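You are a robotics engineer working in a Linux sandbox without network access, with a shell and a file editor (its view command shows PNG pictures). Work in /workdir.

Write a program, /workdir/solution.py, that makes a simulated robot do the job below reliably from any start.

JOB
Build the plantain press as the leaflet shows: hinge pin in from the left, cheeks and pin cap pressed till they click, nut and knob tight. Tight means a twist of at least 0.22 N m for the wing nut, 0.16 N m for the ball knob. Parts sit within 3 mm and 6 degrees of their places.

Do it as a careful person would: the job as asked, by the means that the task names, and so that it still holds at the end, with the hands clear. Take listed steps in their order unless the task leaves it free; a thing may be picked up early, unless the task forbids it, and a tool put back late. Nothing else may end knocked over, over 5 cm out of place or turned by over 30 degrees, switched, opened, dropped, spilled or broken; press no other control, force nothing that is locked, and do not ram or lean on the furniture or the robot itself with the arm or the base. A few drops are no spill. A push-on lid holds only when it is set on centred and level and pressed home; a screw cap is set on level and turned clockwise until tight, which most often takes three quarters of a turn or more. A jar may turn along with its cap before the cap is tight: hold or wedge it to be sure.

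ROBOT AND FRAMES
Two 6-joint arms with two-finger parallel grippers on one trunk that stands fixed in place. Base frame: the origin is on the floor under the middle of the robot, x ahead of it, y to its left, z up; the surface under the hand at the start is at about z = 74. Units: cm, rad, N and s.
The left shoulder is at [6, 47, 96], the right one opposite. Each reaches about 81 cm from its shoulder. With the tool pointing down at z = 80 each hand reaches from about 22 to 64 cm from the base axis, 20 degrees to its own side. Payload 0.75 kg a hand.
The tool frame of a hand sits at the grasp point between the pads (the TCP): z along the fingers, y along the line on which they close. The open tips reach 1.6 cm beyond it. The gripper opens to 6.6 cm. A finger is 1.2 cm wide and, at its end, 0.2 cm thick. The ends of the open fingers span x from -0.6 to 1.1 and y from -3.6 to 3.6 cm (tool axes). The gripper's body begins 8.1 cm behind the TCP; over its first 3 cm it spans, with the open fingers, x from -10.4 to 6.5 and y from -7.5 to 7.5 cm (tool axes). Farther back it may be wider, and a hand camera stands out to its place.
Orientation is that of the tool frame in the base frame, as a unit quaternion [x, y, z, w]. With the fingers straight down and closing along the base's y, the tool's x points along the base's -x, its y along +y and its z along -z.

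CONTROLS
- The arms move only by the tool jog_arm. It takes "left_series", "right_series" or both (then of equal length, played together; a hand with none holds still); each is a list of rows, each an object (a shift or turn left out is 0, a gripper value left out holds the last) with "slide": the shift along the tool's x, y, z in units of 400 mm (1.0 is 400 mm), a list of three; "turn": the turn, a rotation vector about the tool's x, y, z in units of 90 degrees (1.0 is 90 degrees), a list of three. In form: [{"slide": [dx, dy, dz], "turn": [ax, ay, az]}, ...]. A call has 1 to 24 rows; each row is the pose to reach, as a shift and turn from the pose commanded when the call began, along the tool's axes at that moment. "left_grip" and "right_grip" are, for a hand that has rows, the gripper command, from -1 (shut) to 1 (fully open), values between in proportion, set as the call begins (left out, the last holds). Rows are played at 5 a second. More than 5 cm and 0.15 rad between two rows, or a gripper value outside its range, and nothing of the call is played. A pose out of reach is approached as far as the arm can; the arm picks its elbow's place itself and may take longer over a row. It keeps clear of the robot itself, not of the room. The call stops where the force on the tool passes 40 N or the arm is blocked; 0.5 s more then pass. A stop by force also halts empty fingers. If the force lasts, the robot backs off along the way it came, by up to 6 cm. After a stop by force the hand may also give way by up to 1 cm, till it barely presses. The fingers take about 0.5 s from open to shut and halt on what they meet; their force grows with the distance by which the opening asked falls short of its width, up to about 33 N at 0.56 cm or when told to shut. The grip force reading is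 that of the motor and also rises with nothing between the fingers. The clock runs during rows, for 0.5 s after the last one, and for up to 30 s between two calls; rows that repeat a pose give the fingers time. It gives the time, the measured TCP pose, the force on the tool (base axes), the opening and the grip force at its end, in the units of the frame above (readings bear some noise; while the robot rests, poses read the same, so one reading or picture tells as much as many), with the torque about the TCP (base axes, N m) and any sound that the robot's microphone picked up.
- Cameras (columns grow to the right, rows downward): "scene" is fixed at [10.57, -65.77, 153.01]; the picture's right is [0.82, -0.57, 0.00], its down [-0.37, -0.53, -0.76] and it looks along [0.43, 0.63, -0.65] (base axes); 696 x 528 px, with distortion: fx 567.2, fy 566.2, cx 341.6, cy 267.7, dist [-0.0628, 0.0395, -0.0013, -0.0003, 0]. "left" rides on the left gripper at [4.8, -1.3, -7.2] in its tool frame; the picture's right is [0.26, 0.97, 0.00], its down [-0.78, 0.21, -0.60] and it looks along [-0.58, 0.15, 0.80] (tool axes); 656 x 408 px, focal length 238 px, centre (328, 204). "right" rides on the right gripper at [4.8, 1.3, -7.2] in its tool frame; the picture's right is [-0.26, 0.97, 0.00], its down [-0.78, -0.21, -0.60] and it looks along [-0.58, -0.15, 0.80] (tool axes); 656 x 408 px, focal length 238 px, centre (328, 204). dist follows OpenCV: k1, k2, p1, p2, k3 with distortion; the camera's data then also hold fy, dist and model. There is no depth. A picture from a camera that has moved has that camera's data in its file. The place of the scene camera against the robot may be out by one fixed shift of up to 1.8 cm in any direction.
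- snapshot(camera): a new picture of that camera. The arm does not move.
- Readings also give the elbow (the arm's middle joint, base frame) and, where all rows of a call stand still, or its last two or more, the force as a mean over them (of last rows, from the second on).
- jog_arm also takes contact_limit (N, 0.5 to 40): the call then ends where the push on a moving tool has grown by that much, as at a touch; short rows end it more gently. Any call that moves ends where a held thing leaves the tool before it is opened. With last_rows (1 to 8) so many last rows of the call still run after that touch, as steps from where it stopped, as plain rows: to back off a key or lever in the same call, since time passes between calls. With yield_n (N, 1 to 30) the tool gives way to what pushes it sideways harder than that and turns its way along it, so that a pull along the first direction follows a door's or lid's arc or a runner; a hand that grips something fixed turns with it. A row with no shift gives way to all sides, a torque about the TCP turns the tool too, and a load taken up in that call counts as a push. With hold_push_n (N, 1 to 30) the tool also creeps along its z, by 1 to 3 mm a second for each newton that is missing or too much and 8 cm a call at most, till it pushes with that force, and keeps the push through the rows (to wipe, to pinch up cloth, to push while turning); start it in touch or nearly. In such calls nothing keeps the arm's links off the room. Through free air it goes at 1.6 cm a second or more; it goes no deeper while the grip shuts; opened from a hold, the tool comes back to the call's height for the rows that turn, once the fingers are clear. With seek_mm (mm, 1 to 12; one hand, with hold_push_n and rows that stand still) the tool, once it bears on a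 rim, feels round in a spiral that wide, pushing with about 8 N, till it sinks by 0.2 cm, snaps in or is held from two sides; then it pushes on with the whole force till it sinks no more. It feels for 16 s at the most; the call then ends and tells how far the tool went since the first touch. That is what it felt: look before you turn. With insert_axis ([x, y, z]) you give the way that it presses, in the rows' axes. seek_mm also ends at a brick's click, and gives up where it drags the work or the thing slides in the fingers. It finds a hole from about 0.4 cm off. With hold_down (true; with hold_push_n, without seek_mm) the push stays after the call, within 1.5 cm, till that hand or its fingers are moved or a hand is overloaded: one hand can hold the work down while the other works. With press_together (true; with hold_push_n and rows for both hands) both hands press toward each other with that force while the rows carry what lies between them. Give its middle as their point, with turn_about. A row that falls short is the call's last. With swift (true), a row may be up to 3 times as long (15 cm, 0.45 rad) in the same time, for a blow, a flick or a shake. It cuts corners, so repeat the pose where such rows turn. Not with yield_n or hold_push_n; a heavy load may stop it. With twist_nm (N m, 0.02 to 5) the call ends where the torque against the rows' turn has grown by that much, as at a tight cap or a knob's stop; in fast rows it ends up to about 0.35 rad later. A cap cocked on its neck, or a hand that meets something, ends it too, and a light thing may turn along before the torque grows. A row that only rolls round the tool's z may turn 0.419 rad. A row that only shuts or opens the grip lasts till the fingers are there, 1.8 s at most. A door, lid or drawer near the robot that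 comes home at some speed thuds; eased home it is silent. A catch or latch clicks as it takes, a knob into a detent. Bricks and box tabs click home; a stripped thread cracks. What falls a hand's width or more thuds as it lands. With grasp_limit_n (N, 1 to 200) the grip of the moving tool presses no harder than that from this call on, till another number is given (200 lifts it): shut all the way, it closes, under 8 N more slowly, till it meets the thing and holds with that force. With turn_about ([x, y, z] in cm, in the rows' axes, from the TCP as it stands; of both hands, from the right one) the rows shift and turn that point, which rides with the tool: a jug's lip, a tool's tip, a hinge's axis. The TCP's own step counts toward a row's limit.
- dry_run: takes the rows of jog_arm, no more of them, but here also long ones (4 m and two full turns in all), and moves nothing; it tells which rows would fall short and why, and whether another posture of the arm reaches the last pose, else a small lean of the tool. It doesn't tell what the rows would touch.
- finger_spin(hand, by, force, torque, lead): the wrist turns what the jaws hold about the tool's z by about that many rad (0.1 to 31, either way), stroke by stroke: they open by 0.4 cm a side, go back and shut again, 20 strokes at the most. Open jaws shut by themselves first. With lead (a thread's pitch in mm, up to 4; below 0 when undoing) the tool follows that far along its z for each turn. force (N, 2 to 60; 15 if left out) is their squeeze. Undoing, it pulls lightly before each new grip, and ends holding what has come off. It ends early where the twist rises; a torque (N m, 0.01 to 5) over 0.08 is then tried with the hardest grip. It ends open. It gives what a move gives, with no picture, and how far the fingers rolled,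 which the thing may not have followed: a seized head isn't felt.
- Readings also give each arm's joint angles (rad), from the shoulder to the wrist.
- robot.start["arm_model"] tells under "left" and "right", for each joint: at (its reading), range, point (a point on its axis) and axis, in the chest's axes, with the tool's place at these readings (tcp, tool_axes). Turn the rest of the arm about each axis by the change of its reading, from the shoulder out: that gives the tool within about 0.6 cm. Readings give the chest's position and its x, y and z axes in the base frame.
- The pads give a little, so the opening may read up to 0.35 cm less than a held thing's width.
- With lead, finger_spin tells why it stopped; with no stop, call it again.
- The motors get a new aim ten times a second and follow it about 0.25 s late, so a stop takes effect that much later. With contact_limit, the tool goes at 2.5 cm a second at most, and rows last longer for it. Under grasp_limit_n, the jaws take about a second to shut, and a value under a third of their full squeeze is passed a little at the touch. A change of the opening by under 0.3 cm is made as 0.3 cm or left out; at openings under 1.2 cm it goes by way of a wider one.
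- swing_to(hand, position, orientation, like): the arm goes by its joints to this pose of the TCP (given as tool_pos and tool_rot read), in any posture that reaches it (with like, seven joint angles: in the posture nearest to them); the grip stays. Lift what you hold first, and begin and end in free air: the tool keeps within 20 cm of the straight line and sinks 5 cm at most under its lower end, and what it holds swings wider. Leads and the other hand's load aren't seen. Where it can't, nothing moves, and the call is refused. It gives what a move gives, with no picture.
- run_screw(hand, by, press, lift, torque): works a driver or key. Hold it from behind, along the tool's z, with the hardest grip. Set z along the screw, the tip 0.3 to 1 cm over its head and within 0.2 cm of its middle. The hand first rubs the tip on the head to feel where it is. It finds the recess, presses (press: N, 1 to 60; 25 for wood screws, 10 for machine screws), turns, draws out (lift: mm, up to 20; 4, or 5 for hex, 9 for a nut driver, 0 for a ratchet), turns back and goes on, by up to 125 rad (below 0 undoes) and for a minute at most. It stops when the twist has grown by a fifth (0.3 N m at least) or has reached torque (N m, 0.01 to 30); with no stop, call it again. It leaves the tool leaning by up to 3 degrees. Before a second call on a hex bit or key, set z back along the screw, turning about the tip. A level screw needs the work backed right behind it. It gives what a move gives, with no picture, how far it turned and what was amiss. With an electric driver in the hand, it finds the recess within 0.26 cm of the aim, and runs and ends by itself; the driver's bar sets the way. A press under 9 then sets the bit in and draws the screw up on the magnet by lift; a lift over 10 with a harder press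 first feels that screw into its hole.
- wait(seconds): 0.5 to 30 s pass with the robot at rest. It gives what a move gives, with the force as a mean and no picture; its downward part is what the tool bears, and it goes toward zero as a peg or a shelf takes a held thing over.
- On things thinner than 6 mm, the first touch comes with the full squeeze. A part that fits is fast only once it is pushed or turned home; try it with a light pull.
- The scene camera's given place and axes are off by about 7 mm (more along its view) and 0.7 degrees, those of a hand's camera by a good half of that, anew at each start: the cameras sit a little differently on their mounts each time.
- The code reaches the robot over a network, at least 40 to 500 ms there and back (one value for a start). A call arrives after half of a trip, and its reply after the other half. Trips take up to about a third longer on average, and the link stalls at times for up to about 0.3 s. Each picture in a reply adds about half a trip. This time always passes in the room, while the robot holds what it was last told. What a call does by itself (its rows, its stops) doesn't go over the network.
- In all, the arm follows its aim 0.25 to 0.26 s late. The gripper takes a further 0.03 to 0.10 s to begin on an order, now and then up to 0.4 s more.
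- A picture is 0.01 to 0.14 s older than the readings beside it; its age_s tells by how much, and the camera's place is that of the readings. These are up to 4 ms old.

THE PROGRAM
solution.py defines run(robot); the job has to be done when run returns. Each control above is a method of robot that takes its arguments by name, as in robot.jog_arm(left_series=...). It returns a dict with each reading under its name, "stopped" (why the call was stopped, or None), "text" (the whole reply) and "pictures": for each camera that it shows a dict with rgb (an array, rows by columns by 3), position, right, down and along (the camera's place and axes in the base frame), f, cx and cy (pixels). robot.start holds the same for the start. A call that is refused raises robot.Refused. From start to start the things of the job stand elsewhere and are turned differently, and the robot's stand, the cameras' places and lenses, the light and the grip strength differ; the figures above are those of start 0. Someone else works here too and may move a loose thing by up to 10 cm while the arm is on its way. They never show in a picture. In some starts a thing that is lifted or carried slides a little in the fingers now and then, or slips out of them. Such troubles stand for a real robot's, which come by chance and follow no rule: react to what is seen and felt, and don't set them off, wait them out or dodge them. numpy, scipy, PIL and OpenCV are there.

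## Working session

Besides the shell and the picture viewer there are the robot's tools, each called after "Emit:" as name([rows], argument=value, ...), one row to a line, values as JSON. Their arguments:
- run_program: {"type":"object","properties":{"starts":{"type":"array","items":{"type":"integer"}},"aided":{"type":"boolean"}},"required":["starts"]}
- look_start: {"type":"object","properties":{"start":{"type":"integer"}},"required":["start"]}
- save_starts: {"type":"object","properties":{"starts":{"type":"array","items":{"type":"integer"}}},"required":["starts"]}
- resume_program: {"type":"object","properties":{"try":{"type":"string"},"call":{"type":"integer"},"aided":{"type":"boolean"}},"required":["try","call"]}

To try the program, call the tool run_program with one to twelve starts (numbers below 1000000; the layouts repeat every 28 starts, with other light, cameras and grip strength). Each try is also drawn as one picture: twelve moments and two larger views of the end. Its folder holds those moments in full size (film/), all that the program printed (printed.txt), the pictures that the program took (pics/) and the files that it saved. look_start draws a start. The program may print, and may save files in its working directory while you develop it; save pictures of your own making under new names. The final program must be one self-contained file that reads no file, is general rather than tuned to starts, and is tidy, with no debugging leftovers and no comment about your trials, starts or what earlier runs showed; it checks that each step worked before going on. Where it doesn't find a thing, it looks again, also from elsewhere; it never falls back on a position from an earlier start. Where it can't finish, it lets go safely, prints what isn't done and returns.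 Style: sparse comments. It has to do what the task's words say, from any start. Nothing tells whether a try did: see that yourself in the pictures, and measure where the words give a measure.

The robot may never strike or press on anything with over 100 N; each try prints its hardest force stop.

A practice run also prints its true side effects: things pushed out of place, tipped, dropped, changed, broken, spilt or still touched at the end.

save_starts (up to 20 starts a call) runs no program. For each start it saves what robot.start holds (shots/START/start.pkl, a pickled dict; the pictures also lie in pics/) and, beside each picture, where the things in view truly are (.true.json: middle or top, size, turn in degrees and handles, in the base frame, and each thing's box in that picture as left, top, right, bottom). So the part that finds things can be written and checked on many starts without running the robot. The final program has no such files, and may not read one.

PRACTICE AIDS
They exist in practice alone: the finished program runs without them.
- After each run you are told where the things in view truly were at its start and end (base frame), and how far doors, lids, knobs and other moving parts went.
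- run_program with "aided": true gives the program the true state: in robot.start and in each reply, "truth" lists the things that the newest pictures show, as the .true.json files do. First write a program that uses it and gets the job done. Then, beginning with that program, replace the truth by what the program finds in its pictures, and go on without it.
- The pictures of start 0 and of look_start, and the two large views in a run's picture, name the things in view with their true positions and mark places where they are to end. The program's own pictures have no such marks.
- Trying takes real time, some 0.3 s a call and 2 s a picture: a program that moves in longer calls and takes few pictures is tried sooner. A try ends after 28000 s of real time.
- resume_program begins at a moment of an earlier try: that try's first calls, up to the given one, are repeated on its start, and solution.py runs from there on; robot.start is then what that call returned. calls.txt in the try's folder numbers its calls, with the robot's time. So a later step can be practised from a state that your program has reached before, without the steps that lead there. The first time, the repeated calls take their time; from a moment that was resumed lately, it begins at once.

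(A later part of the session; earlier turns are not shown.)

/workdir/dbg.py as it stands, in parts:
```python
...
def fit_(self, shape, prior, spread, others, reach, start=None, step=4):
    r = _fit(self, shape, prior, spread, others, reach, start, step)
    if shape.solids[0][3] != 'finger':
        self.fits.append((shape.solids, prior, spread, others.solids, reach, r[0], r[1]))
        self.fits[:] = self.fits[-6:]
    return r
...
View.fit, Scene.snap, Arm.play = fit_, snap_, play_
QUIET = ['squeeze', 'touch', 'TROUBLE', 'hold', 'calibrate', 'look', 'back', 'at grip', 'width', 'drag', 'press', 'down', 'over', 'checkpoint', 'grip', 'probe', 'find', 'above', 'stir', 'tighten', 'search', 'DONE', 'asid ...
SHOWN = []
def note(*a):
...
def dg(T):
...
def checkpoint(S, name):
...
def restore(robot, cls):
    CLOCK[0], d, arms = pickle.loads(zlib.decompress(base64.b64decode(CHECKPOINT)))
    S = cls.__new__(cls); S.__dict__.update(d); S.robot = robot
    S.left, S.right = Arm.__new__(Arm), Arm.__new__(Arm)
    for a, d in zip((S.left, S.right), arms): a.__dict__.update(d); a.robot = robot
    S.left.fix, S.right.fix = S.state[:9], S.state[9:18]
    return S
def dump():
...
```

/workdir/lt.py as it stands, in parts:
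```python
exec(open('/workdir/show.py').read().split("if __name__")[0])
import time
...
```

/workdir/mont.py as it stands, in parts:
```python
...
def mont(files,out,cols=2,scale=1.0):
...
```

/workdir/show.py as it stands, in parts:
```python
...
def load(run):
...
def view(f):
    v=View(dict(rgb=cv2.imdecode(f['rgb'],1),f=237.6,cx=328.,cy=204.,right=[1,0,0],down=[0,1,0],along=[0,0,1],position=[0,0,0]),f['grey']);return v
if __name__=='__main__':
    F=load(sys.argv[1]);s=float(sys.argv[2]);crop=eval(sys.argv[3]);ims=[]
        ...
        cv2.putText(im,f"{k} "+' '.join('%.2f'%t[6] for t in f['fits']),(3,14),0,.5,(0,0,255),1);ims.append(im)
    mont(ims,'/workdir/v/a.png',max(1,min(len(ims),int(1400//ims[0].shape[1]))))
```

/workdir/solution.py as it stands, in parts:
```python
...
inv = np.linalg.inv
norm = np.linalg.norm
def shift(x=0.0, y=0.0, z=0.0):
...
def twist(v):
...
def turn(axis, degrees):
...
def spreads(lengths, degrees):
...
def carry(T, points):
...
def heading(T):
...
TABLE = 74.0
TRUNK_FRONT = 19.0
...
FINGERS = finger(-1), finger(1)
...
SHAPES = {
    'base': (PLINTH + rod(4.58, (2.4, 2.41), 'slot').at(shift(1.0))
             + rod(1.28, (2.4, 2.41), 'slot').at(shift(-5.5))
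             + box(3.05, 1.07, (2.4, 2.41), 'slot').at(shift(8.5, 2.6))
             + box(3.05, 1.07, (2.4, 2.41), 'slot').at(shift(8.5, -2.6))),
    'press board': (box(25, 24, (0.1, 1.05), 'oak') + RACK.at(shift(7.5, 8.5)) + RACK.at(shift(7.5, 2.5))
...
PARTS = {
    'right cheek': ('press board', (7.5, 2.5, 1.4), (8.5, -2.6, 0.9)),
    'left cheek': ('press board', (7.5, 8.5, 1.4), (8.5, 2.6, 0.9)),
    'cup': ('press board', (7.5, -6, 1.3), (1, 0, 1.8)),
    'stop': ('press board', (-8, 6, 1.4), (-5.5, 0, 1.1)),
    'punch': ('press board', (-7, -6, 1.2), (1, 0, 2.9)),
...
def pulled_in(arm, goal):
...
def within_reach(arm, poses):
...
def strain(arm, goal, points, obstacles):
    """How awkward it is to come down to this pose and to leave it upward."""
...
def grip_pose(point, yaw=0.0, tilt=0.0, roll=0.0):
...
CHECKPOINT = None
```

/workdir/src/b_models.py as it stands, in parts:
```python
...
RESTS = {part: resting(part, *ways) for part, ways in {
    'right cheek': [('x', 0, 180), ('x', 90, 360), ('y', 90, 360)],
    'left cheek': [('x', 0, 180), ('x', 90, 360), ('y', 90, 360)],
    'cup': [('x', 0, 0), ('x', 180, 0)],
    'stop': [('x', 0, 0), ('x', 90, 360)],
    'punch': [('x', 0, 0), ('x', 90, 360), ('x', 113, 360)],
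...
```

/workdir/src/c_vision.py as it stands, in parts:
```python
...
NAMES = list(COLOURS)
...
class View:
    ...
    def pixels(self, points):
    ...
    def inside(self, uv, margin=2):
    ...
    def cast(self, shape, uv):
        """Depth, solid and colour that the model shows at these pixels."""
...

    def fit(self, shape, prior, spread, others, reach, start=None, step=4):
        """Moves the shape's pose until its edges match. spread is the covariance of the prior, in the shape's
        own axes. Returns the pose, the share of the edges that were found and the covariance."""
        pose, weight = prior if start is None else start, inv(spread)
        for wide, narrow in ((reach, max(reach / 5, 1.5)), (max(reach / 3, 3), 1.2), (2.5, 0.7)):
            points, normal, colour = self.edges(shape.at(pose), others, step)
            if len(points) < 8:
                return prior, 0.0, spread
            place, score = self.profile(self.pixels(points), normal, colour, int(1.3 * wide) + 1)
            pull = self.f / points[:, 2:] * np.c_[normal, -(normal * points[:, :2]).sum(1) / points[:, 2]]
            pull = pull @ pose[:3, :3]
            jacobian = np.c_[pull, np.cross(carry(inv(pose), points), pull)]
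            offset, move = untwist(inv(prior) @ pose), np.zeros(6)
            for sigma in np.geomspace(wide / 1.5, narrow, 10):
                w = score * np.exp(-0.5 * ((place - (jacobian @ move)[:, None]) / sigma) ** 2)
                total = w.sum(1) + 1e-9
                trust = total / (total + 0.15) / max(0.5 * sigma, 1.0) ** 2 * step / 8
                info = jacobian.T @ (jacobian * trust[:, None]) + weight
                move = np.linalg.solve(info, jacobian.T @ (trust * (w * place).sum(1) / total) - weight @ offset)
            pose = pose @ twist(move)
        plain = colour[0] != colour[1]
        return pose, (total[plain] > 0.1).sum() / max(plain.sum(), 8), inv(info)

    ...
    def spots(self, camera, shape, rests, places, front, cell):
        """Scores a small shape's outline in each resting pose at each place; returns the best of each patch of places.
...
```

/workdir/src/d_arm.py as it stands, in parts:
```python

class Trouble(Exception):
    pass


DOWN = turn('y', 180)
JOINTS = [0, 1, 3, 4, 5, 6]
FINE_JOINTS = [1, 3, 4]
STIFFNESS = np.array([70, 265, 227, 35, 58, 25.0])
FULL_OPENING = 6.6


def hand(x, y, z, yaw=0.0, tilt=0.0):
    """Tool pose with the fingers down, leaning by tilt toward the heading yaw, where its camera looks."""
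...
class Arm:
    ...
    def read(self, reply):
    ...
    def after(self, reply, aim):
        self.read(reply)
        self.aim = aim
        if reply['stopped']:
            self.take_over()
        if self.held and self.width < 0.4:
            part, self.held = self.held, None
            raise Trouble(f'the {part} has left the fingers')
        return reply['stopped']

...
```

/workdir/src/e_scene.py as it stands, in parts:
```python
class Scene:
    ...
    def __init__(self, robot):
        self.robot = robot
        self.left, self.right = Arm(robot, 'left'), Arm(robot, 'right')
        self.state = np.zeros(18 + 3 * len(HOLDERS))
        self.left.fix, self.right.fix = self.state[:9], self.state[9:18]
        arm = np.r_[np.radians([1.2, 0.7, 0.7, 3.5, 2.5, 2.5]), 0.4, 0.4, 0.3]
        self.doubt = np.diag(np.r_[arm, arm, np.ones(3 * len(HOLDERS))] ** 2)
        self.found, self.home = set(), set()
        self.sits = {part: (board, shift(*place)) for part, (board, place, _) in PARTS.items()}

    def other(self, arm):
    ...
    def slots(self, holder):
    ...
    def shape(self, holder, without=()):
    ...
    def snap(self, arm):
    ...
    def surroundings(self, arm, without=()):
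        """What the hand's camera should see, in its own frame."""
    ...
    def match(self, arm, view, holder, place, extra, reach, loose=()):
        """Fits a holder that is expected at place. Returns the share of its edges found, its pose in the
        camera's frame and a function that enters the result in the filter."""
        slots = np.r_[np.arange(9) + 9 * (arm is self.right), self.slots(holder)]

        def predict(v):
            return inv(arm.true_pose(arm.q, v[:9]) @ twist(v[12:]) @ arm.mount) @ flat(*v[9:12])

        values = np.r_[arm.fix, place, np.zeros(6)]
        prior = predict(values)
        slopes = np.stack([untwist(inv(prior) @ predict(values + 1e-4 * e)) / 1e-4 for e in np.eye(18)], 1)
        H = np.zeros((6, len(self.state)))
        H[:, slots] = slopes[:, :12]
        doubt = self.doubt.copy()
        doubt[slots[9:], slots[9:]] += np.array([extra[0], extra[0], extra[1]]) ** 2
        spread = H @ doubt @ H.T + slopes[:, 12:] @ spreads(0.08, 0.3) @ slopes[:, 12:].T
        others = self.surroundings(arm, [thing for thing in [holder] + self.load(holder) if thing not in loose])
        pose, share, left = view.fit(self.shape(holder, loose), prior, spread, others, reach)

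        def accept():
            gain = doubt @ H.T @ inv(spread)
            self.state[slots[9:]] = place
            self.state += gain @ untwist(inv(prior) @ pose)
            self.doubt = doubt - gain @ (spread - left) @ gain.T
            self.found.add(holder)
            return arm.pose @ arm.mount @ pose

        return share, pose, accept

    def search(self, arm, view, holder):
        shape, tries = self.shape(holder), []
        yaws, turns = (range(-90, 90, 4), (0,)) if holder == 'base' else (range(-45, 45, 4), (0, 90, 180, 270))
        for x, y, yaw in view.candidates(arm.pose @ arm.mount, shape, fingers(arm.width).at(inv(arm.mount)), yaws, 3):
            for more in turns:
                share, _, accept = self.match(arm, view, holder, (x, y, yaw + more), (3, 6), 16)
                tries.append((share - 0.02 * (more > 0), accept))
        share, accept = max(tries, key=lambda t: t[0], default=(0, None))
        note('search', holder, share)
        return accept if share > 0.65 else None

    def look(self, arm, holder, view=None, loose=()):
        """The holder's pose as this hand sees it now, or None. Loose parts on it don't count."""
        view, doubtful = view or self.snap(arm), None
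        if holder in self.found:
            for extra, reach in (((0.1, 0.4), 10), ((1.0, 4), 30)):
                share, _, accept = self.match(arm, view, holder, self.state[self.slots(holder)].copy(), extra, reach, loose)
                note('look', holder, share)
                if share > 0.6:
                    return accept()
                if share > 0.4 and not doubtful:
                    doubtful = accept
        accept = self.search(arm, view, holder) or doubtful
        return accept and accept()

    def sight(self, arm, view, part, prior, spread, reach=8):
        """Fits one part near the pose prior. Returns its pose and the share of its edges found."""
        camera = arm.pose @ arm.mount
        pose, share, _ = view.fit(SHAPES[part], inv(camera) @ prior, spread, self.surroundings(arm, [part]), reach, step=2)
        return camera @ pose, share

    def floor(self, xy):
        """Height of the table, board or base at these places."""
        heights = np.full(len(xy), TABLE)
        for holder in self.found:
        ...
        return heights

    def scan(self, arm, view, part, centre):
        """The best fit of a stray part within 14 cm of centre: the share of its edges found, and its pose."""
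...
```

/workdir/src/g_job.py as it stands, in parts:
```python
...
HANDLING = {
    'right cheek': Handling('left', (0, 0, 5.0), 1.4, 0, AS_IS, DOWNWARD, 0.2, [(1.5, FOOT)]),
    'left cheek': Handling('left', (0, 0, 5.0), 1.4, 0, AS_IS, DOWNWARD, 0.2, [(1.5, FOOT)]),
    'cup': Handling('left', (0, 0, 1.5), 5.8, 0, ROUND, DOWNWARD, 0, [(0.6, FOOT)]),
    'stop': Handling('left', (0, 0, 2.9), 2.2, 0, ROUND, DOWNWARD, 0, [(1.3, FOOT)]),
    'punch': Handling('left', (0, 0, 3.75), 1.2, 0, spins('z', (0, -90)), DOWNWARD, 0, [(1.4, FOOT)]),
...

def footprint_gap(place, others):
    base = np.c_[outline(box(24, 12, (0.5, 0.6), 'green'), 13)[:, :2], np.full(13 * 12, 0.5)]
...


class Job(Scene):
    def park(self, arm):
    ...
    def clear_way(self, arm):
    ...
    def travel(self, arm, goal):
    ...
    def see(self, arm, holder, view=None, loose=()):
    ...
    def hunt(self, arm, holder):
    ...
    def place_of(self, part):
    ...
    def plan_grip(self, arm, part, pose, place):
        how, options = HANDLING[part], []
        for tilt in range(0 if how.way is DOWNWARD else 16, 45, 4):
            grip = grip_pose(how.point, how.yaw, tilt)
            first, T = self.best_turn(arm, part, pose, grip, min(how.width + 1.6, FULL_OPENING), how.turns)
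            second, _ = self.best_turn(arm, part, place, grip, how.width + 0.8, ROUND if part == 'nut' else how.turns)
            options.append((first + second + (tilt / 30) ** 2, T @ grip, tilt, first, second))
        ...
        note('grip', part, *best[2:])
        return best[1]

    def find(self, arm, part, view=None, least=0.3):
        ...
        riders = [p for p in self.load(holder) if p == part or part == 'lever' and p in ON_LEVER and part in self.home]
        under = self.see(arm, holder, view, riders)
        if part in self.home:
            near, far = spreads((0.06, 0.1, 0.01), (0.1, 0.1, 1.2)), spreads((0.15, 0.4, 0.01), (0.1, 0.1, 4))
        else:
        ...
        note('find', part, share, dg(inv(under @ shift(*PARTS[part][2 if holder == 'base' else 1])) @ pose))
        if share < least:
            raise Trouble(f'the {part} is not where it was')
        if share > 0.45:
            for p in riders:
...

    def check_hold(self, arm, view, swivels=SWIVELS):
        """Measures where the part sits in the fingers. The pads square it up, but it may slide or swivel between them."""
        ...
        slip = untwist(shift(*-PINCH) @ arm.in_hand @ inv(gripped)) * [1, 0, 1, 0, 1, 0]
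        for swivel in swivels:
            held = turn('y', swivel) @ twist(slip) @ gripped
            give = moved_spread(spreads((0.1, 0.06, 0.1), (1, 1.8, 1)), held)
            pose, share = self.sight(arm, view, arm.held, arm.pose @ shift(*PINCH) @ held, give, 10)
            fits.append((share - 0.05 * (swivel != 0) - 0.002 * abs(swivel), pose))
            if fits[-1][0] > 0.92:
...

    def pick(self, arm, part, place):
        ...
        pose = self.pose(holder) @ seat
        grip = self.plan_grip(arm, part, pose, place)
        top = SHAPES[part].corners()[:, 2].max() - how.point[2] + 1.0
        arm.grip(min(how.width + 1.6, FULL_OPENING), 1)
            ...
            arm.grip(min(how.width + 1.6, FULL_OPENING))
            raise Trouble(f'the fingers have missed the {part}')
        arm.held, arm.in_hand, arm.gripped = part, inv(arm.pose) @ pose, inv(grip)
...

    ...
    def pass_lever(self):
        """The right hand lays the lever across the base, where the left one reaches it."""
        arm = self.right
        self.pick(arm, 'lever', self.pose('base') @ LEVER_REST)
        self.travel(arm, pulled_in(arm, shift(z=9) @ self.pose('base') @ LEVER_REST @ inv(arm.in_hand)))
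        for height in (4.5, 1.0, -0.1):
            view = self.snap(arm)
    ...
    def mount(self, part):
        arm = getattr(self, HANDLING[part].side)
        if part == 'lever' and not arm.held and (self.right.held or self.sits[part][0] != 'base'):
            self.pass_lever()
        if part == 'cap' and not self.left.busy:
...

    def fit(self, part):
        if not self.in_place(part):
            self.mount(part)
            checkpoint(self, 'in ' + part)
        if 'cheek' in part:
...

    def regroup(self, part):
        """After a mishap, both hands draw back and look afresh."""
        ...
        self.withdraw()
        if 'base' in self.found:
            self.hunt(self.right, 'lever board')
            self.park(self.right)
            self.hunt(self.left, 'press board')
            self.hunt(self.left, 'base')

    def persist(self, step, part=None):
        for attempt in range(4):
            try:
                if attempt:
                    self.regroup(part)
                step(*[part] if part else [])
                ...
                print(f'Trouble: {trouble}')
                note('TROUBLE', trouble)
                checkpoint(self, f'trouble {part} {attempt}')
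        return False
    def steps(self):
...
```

View /workdir/v/b.png

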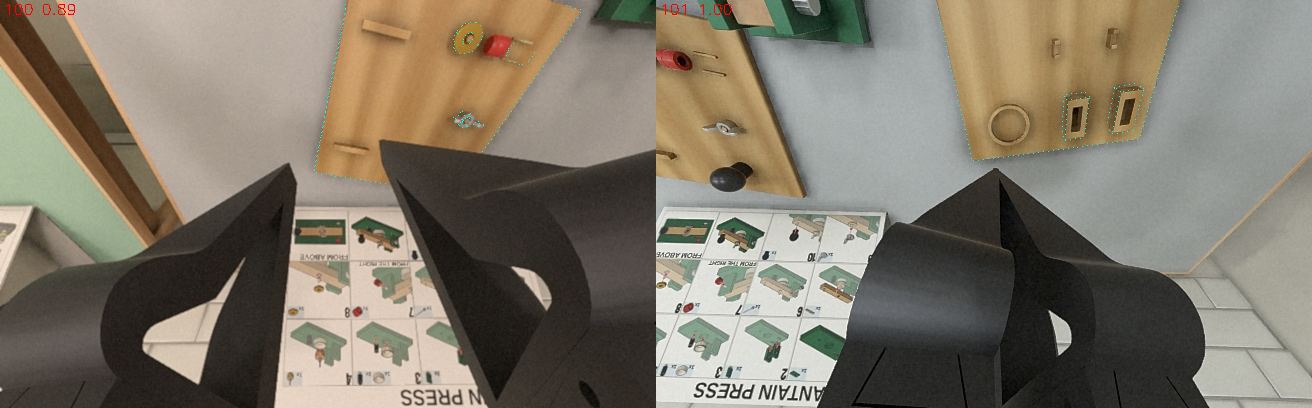

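```bash
cd /workdir && grep -h "find lever\|find cap\|TROUBLE" runs/053_start13/notes.txt | head -8 | cut -c1-70;  grep -h "find\|TROUBLE" runs/053_start24/notes.txt | head -18 | cut -c1-50; cat > raw.py <<'E'
exec(open('/workdir/show.py').read().split("if __name__")[0])
s=float(sys.argv[1]);ims=[]
for a in sys.argv[2:]:
    run,ks=a.split(':');F=load(run)
    for k in ks.split(','):
        im=cv2.resize(view(F[int(k)]).rgb[...,::-1].copy(),None,fx=s,fy=s,interpolation=cv2.INTER_AREA);cv2.putText(im,run[-2:]+' '+k,(3,14),0,.5,(0,0,255),1);ims.append(im)
mont(ims,'/workdir/v/a.png',max(1,min(len(ims),int(1400//ims[0].shape[1]))))
E
```

```text
[203 331s v63] find lever 1.0 [-0.03 -0.02 -0.01  0.05 -0.21 -0.16]
[205 333s v64] find lever 0.99 [-0.03 -0.02 -0.01  0.09 -0.22 -0.19]
[224 367s v69] find lever 1.0 [-11.13   4.87  -3.56   0.28  -0.31  90.
[230 385s v70] find lever 1.0 [-11.11   4.85  -3.59   0.35  -0.48  90.
[232 388s v71] find lever 1.0 [-11.11   4.87  -3.6    0.65  -0.55  89.
[265 436s v82] find lever 0.97 [-0.03 -0.03 -0.07 -0.1  -0.28  0.06]
[324 531s v99] find cap 0.04 [ 0.09  0.01  0.   -0.    0.    0.3 ]
[324 531s v99] TROUBLE the cap is not where it was
[22 36s v6] checkpoint finding the things
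[22 36s v6] DONE finding the things
[49 98s v18] find right cheek 0.97 [-0.   -0.01 -0
[51 101s v19] find right cheek 0.85 [-0.01 -0.01 -
[72 137s v26] find right cheek 0.87 [-0.01 -0.03  
[84 159s v28] find left cheek 0.97 [ 0.03  0.02 -0
[86 162s v29] find left cheek 0.88 [-0.02  0.02 -0
[109 201s v36] find left cheek 0.94 [-0.07 -0.02  
[121 223s v38] find cup 0.93 [ 0.02 -0.02 -0.02 -0
[123 226s v39] find cup 0.98 [-0.04 -0.01  0.01 -0
[147 269s v46] find cup 0.91 [ -0.07   0.04  -0.05
[151 279s v47] find stop 1.0 [-0.    0.01  0.    0
[153 281s v48] find stop 1.0 [-0.03  0.01 -0.   -0
[178 323s v55] find stop 1.0 [  0.    -0.02   0.16
[182 332s v56] find punch 0.04 [ 0.04 -0.04  0.   
[182 332s v56] TROUBLE the punch is not where it w
[196 358s v60] find punch 0.05 [ 0.03  0.07  0.   
[196 358s v60] TROUBLE the punch is not where it w
```

```bash
cd /workdir && python3 raw.py 0.53 053_start13:4,63,69,99 053_start19:4,63,70,100 053_start24:5,37,47,56
```

```text
(no output)
```

View /workdir/v/a.png

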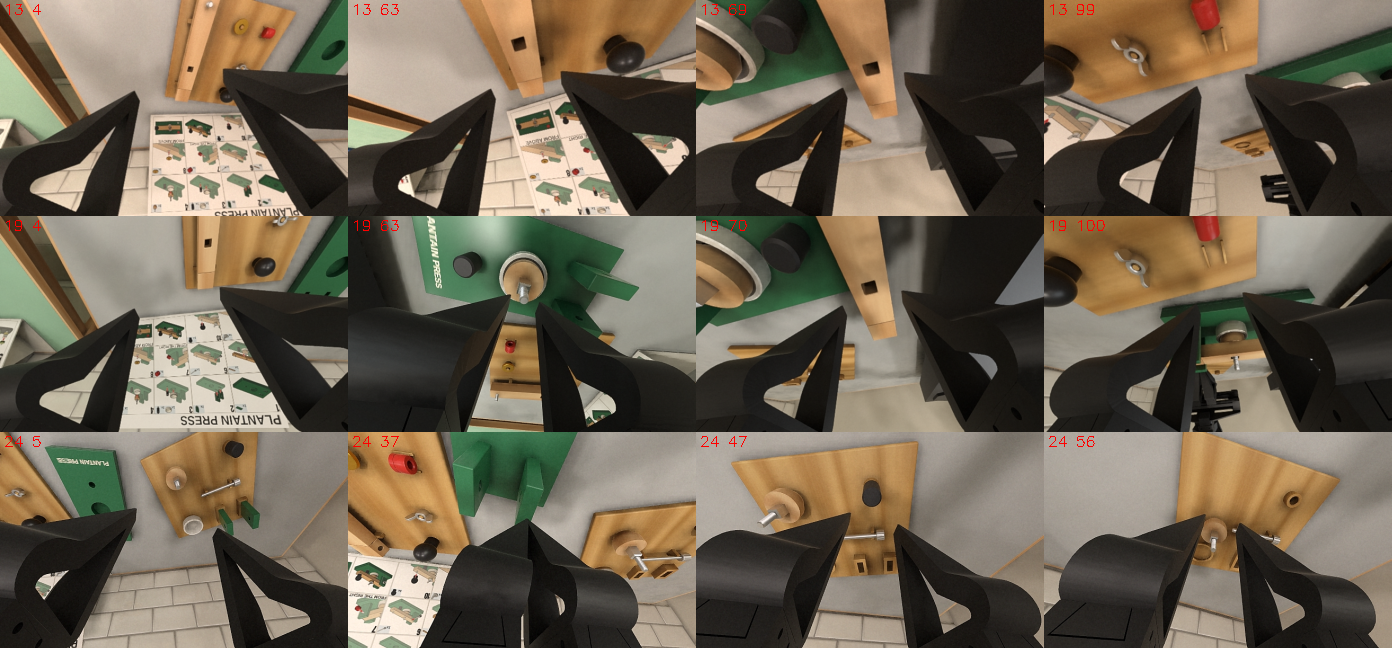

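```bash
cd /workdir && python3 - <<'P'
def sub(f,*pairs):
    s=open(f).read()
    for a,b in zip(pairs[::2],pairs[1::2]):
        assert s.count(a)==1,(f,a,s.count(a))
        s=s.replace(a,b)
    open(f,'w').write(s)
sub('src/d_arm.py','''class Trouble(Exception):
    pass
''','''class Trouble(Exception):
    pass


class Lost(Trouble):
    """A part is no longer where it was thought to be."""

    def __init__(self, text, part, pose):
        super().__init__(text)
        self.part, self.pose = part, pose
''',"raise Trouble(f'the {part} has left the fingers')","raise Lost(f'the {part} has left the fingers', part, self.pose @ self.in_hand)")
sub('src/c_vision.py',"reach, start=None, step=4):","reach, start=None, step=4, fewest=8):","max(plain.sum(), 8)","max(plain.sum(), fewest)")
sub('dbg.py',"start=None, step=4):","start=None, step=4, fewest=8):","reach, start, step)","reach, start, step, fewest)","QUIET = [","QUIET = ['scan', ")
sub('src/e_scene.py',
"self.found, self.home = set(), set()","self.found, self.home, self.lost = set(), set(), {}",
"spread, others, reach)\n","spread, others, reach, fewest=2 * reach + 10 * extra[0])\n",
'''            for more in turns:
''','''            if any((norm(self.state[self.slots(h)[:2]] - (x, y)) < 14) != (h == holder) for h in self.found):
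                continue
            for more in turns:
''',
'''        return accept if share > 0.65 else None
''','''        return (share - 0.1, accept) if share > 0.7 else (0, None)
''')
s=open('src/e_scene.py').read()
a=s.index("        view, doubtful =");b=s.index("    def sight")
s=s[:a]+'''        view, tries = view or self.snap(arm), []
        if holder in self.found:
            for extra, reach, enough in (((0.1, 0.4), 10, 0.6), ((1.0, 4), 30, 0.85)):
                share, accept = self.match(arm, view, holder, self.state[self.slots(holder)].copy(), extra, reach, loose)
                note('look', holder, share)
                if share > enough:
                    return accept()
                tries.append((share + 0.1 * (not tries) * (share > 0.4), accept))
        share, accept = max(tries + [self.search(arm, view, holder)], key=lambda t: t[0])
        return accept() if share > 0.45 else None

'''+s[b:]
s=s.replace("share, _, accept = self.match","share, accept = self.match").replace("return share, pose, accept","return share, accept")
s=s.replace('''Returns the share of its edges found, its pose in the
        camera's frame and a function that enters the result in the filter."""''','''Returns the share of its edges found
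        and a function that enters the result in the filter."""''')
a=s.index("    def scan(")
s=s[:a]+'''    def scan(self, arm, view, part, centre, radius, guesses):
        """The best fit of a stray part, at a guess or anywhere round centre: the share of its edges found, and its pose."""
        camera, shape = arm.pose @ arm.mount, SHAPES[part]
        cell = np.clip(np.ptp(shape.corners(), axis=0).max() / 25, 0.2, 0.7)
        xy = np.mgrid[-radius:radius:cell, -radius:radius:cell].reshape(2, -1).T + centre[:2]
        places = np.c_[xy, self.floor(xy)]
        places = places[view.inside(view.pixels(carry(inv(camera), places))) & (xy[:, 0] > TRUNK_FRONT)]
        uv = np.mgrid[2:view.size[1] + 2:4, 2:view.size[0] + 2:4][::-1].transpose(1, 2, 0)
        depth, _, colour = view.cast(self.surroundings(arm, [part]), uv.reshape(-1, 2))
        front = (depth + np.where(colour == NAMES.index('oak'), 0.5, -1.5)).reshape(uv.shape[:2])
        tries = [(0.05, pose) for pose in guesses]
        for k, rests in enumerate(RESTS[part] if len(places) else []):
            tries += [(-0.03 * (k > 0), pose) for pose in view.spots(camera, shape, rests, places, front, cell)[:4]]
        fits = [(bonus, *self.sight(arm, view, part, pose, spreads(0.25, 4), 8, 40)) for bonus, pose in tries]
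        note('scan', *[(round(s + b, 2), T[:3, 3].round(1)) for b, T, s in fits if s > 0.4])
        return max(((share + bonus, pose) for bonus, pose, share in fits), key=lambda t: t[0])
'''
s=s.replace("prior, spread, reach=8):","prior, spread, reach=8, fewest=8):").replace('''        camera = arm.pose @ arm.mount
        pose, share, _ = view.fit(SHAPES[part], inv(camera) @ prior, spread, self.surroundings(arm, [part]), reach, step=2)
''','''        camera, others = arm.pose @ arm.mount, self.surroundings(arm, [part])
        pose, share, _ = view.fit(SHAPES[part], inv(camera) @ prior, spread, others, reach, step=2, fewest=fewest)
''')
open('src/e_scene.py','w').write(s)

sub('src/g_job.py',
'''        under = self.see(arm, holder, view, riders)
''','''        under = self.look(arm, holder, view, riders)
        under = self.pose(holder) if under is None else under
''',
'''        if share < least:
            raise Trouble(f'the {part} is not where it was')
''','''        if share < least:
            raise Lost(f'the {part} is not where it was', part, under @ seat)
''',
'''            raise Trouble(f'the fingers have missed the {part}')''','''            raise Lost(f'the fingers have missed the {part}', part, pose)''',
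'''    def check_hold(''','''    def overlook(self, arm, point, height):
        """A picture from this height over the table, with the point just beyond the fingertips."""
        def pose(tilt):
            tool = hand(0, 0, TABLE + height, np.degrees(np.arctan2(outward[1], outward[0])), tilt)
            camera = tool @ arm.mount
            ray = camera[:3, :3] @ [0, -0.33, 1]
            return shift(*(point - camera[:3, 3] - ray * (TABLE + 2 - camera[2, 3]) / ray[2])[:2]) @ tool

        outward = point - arm.points[1]
        self.clear_way(arm)
        self.travel(arm, pulled_in(arm, within_reach(arm, [pose(tilt) for tilt in (0, 10, 20)])))
        view = self.snap(arm)
        self.look(arm, self.nearest(point), view)
        return view

    def locate(self, part):
        """Searches for a part that has been moved or has fallen, first round where it was last."""
        last, (board, place, _) = self.lost[part], PARTS[part]
        near = [middle(part, last) + (x, y, 0) for x, y in ((0, 0), (-8, 0), (8, 0), (0, -14), (0, 14))]
        far = [np.array([x, y, TABLE]) for x in (32, 48, 64) for y in (-32, -12, 8, 28, 48)]
        best = 0, None
        for count, centre in enumerate(near + sorted(far, key=lambda p: norm(p - near[0]))):
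            arm = getattr(self, HANDLING[part].side)
            if norm((centre - arm.points[1])[:2]) > 68:
                arm = self.other(arm)
            centre[0] = max(centre[0], TRUNK_FRONT + 6)
            arm.grip(FULL_OPENING, 1)
            view = self.overlook(arm, centre, 19)
            guesses = [self.pose(board) @ shift(*place), self.place_of(part) @ shift(*np.multiply(HANDLING[part].way, -HANDLING[part].short))]
            share, pose = self.scan(arm, view, part, centre, 14, guesses)
            if share > 0.55:
                view = self.overlook(arm, middle(part, pose), 14)
                again, pose = self.scan(arm, view, part, middle(part, pose), 3, [pose])
                best = max(best, (0.3 * share + 0.7 * again, pose), key=lambda t: t[0])
            note('locate', part, count, share, best[0], dg(best[1]))
            if best[0] > max(0.85 - 0.05 * count, 0.62):
                holder = self.nearest(middle(part, best[1]))
                self.sits[part] = holder, inv(self.pose(holder)) @ best[1]
                del self.lost[part]
                return
        raise Trouble(f'the {part} is nowhere to be seen')

    def check_hold(''',
'''        for swivel in swivels:
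            held = turn('y', swivel) @ twist(slip) @ gripped
''','''        for sunk, swivel in [(0, swivel) for swivel in swivels] + [(sunk, 0) for sunk in (0.3, 0.6, 0.9, 1.3, -0.3)]:
            if sunk and max(share for share, _ in fits) > 0.6:
                break
            held = shift(*sunk * arm.pose[2, :3] * [-1, 0, -1]) @ turn('y', swivel) @ twist(slip) @ gripped
''',
"fits.append((share - 0.05 * (swivel != 0) - 0.002 * abs(swivel), pose))","fits.append((share - 0.05 * (swivel != 0) - 0.002 * abs(swivel) - 0.1 * (sunk != 0), pose))",
'''            grip = grip_pose(how.point, how.yaw, tilt)
''','''            grip = grip_pose(how.point, how.yaw, tilt)
            grip = shift(z=max(floor - carry(pose @ grip, FINGERS[0][0].corners())[:, 2].min(), 0)) @ grip
''',
'''        how, options = HANDLING[part], []
''','''        """The hand's pose on the part that suits both picking and placing, and its strain."""
        how, options, floor = HANDLING[part], [], self.floor(pose[None, :2, 3])[0] + 0.05
''',
'''        return best[1]
''','''        return best[1], best[0]
''',
'''        grip = self.plan_grip(arm, part, pose, place)
''','''        grip = self.plan_grip(arm, part, pose, place)[0]
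''',
'''        arm = self.right
        self.pick(arm, 'lever',''','''        arm = self.right
        if not arm.held:
            self.overlook(arm, self.pose('base')[:3, 3], 16)
        self.pick(arm, 'lever',''',
'''        if part == 'lever' and not arm.held and (self.right.held or self.sits[part][0] != 'base'):
''','''        if part == 'lever' and not arm.held and (self.right.held or self.sits[part][0] == 'lever board'):
''',
'''    def fit(self, part):
''','''    def fit(self, part):
        for stray in list(self.lost):
            self.locate(stray)
''',
'''        if 'base' in self.found:
            self.hunt(self.right, 'lever board')
            self.park(self.right)
            self.hunt(self.left, 'press board')
            self.hunt(self.left, 'base')
''','''        if 'base' in self.found and not self.lost and not self.left.held:
            self.left.grip(FULL_OPENING, 1)
            self.hunt(self.left, 'base')
''',
"def regroup(self, part):","def regroup(self):","self.regroup(part)","self.regroup()",
"for attempt in range(4):\n            try:","for attempt in range(5):\n            try:",
'''                note('TROUBLE', trouble)
''','''                if isinstance(trouble, Lost) and trouble.part not in self.home:
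                    self.sits.pop(trouble.part, None)
                    self.lost[trouble.part] = trouble.pose
                note('TROUBLE', trouble)
''',
'''def footprint_gap''','''def middle(part, pose):
    corners = SHAPES[part].corners()
    return carry(pose, (corners.min(0) + corners.max(0)) / 2)


def footprint_gap''')
sub('src/e_scene.py','''    def floor(self''','''    def nearest(self, point):
        return min(self.found, key=lambda holder: norm((point - self.pose(holder)[:3, 3])[:2]))

    def floor(self''')
sub('dbg.py',"S.left.fix, S.right.fix = S.state[:9], S.state[9:18]\n","S.left.fix, S.right.fix = S.state[:9], S.state[9:18]; S.__dict__.setdefault('lost', {})\n")
P
cat > m5.py <<'E'
def main(robot):
    if CHECKPOINT: S=restore(robot,Job);skip=FROM
    else: S=Job(robot);skip=None
    if 'PREP' in globals(): exec(PREP)
    for name,step,part in S.steps():
        if name==skip: skip=None
        if skip: continue
        if not S.persist(step,part): note('GAVE UP',name);break
        checkpoint(S,name);note('DONE',name)
        if name==globals().get('UNTIL'): break
E
./build.sh m5.py 053_start24 stop punch; echo "UNTIL='punch'" >> solution.py
```

```text
053_start24 call 178
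```

Emit:
resume_program(try="053_start24", call=178)

```text
start 24: the program ran to its end; ended at 393 s after 36 calls; force stops 0; side effects: none; picture: runs/054_start24/film.png
truly, at the start (base frame, cm): press base middle [58.6, 8.8, 75.2], turned -99.0 degrees; lever stop middle [49.0, 39.7, 77.7], turned -73.0 degrees; cup mould middle [67.3, 32.6, 76.6], turned -73.0 degrees; punch middle [53.4, 28.5, 78.8], turned -73.0 degrees; press lever middle [52.9, -20.8, 78.1], turned -90.0 degrees; hinge pin middle [57.1, 38.8, 76.8], turned 17.0 degrees; thick washer middle [45.2, -12.3, 76.3], turned -90.0 degrees; hinge cheek middle [63.2, 46.5, 79.4], turned -73.0 degrees; hinge cheek middle [64.9, 40.8, 79.4], turned -73.0 degrees; pin cap middle [45.2, -5.8, 76.2], turned 0.0 degrees; wing nut middle [53.3, -7.3, 76.3], turned -90.0 degrees; ball knob middle [60.8, -8.8, 77.7], turned -90.0 degrees; lever board middle [53.2, -13.3, 75.4], turned -90.0 degrees
truly, at the end (base frame, cm): press base middle [35.9, 7.5, 75.2], turned -98.0 degrees; lever stop middle [30.5, 8.2, 77.5], turned -118.0 degrees; cup mould middle [36.9, 7.4, 77.1], turned -118.0 degrees; punch middle [36.9, 7.5, 80.6], turned -98.0 degrees; press lever middle [52.9, -20.8, 78.1], turned -90.0 degrees; hinge pin middle [56.8, 38.8, 76.8], turned 17.0 degrees; thick washer middle [45.2, -12.3, 76.3], turned -90.0 degrees; hinge cheek middle [44.7, 9.0, 79.0], turned -97.0 degrees; hinge cheek middle [44.0, 3.8, 79.0], turned -98.0 degrees; pin cap middle [45.2, -5.8, 76.2], turned 0.0 degrees; wing nut middle [53.3, -7.3, 76.3], turned -90.0 degrees; ball knob middle [60.8, -8.8, 77.7], turned -90.0 degrees; lever board middle [53.2, -13.3, 75.4], turned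 -90.0 degrees; press board middle [58.1, 36.2, 75.4], turned -73.0 degrees
Trouble: the punch is not where it was
[191 353s v2] locate punch 0 0.86 0.91 [60.67 34.13 75.07  0.16 -0.79  7.32]
```

```bash
cd /workdir && grep -v "hold\|look base\|over \|probe" runs/054*/notes.txt | cut -c1-220 | head -30; ./build.sh m5.py 053_start13 pin cap; echo "UNTIL='washer'" >> solution.py
```

```text
[178 0s v-1] grip punch 0 0.29 0.39
[182 332s v0] look press board 0.97
[182 332s v0] find punch 0.05 [-0.02  0.05 -0.   -0.06 -0.02 -0.  ]
[182 332s v0] TROUBLE the punch is not where it was
[182 332s v0] checkpoint trouble punch 0
[189 345s v1] look press board 0.94
[189 345s v1] scan (np.float64(0.86), array([60.9, 34. , 75.2])) (np.float64(0.52), array([68.9, 35.4, 77.2])) (np.float64(0.7), array([59. , 33.8, 77.3])) (np.float64(0.57), array([68.9, 35.4, 77.2])) (np.float64(0.71),
[191 353s v2] look press board 0.98
[191 353s v2] scan (np.float64(0.93), array([60.7, 34.1, 75.1])) (np.float64(0.89), array([60.7, 34.1, 75.1])) (np.float64(0.48), array([58.9, 34.4, 77.4])) (np.float64(0.42), array([59.6, 32.7, 77.5])) (np.float64(0.65)
[191 353s v2] locate punch 0 0.86 0.91 [60.67 34.13 75.07  0.16 -0.79  7.32]
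[191 353s v2] grip punch 4 0.13 0.39
[194 360s v3] look press board 0.99
[194 360s v3] find punch 0.93 [  7.26   1.15  -0.11   0.22  -0.62 -10.58]
[196 362s v4] look press board 0.98
[196 362s v4] find punch 0.9 [ 7.25  1.16 -0.08  0.23 -0.51 -9.11]
[197 365s v4] at grip [-0.01 -0.03  0.15 -0.11  0.04  0.1 ]
[198 367s v4] width 1.12
[200 371s v5] checkpoint got punch
[211 388s v10] down [ 0.06  0.09  0.03  0.33  0.05 -0.25] [ 1.9 -1.2  2.6]
[214 393s v11] find punch 0.94 [ 0.03  0.07  0.12  0.23 -0.42  0.02]
[214 393s v11] checkpoint in punch
[214 393s v11] checkpoint punch
[214 393s v11] DONE punch
053_start13 call 310
```

```bash
cd /workdir && cat > sub.py <<'E'
def sub(f,*pairs):
    s=open('/workdir/'+f).read()
    for a,b in zip(pairs[::2],pairs[1::2]):
        assert s.count(a)==1,(f,a,s.count(a))
        s=s.replace(a,b)
    open('/workdir/'+f,'w').write(s)
def between_(f,a,b,new):
    s=open('/workdir/'+f).read();i=s.index(a);j=s.index(b,i) if b else len(s)
    open('/workdir/'+f,'w').write(s[:i]+new+s[j:])
E
python3 - <<'P'
from sub import *
sub('src/e_scene.py',"            tries += [(-0.03","            rests = [turn('z', heading(guesses[0])) @ rest for rest in rests]\n            tries += [(-0.03",
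"(round(s + b, 2), T[:3, 3].round(1))","'%.2f %s' % (s + b, T[:3, 3].round(1))")
P
./build.sh m5.py 053_start13 pin cap; echo "UNTIL='washer'" >> solution.py
```

```text
053_start13 call 310
```

Emit:
resume_program(try="053_start13", call=310)

```text
start 13: the program ran to its end; ended at 688 s after 101 calls; force stops 0; side effects: none; picture: runs/055_start13/film.png
truly, at the start (base frame, cm): press base middle [52.4, 11.5, 75.2], turned -93.0 degrees; lever stop middle [39.4, 38.6, 77.7], turned -81.0 degrees; cup mould middle [56.6, 29.3, 76.6], turned -81.0 degrees; punch middle [42.3, 27.0, 78.8], turned -81.0 degrees; press lever middle [54.2, -22.4, 78.1], turned -101.0 degrees; hinge pin middle [47.3, 36.8, 76.8], turned 9.0 degrees; thick washer middle [48.4, -12.6, 76.3], turned -101.0 degrees; hinge cheek middle [54.3, 43.6, 79.4], turned -81.0 degrees; hinge cheek middle [55.3, 37.7, 79.4], turned -81.0 degrees; pin cap middle [49.6, -6.2, 76.2], turned -11.0 degrees; wing nut middle [57.2, -9.2, 76.3], turned -101.0 degrees; ball knob middle [64.3, -12.1, 77.7], turned -101.0 degrees; press board middle [48.3, 34.0, 75.4], turned -81.0 degrees; lever board middle [56.0, -15.1, 75.4], turned -101.0 degrees
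truly, at the end (base frame, cm): press base middle [35.1, 7.9, 75.2], turned -93.0 degrees; lever stop middle [29.6, 8.3, 77.5], turned -133.0 degrees; cup mould middle [36.2, 7.9, 77.1], turned -94.0 degrees; punch middle [36.2, 7.9, 80.5], turned 176.0 degrees; press lever middle [34.0, 8.1, 81.8], turned -94.0 degrees; hinge pin middle [43.6, 7.4, 80.9], turned 176.0 degrees; thick washer middle [36.2, 8.0, 82.3], turned -91.0 degrees; hinge cheek middle [43.8, 10.0, 79.0], turned -94.0 degrees; hinge cheek middle [43.4, 4.8, 79.0], turned -94.0 degrees; pin cap middle [43.3, 3.1, 80.9], turned -4.0 degrees; wing nut middle [57.1, -9.2, 76.3], turned -101.0 degrees; ball knob middle [64.2, -12.1, 77.7], turned -101.0 degrees; press board middle [48.3, 34.0, 75.4], turned -81.0 degrees; lever board middle [56.0, -15.1, 75.4], turned -101.0 degrees
Trouble: the cap is not where it was
[334 558s v4] locate cap 0 0.88 0.94 [49.25 -8.17 76.05  0.51  0.   -4.82]
```

```bash
cd /workdir; ./build.sh m5.py; tail -3 solution.py
```

```text
        checkpoint(S,name);note('DONE',name)
        if name==globals().get('UNTIL'): break
CHECKPOINT = None
```

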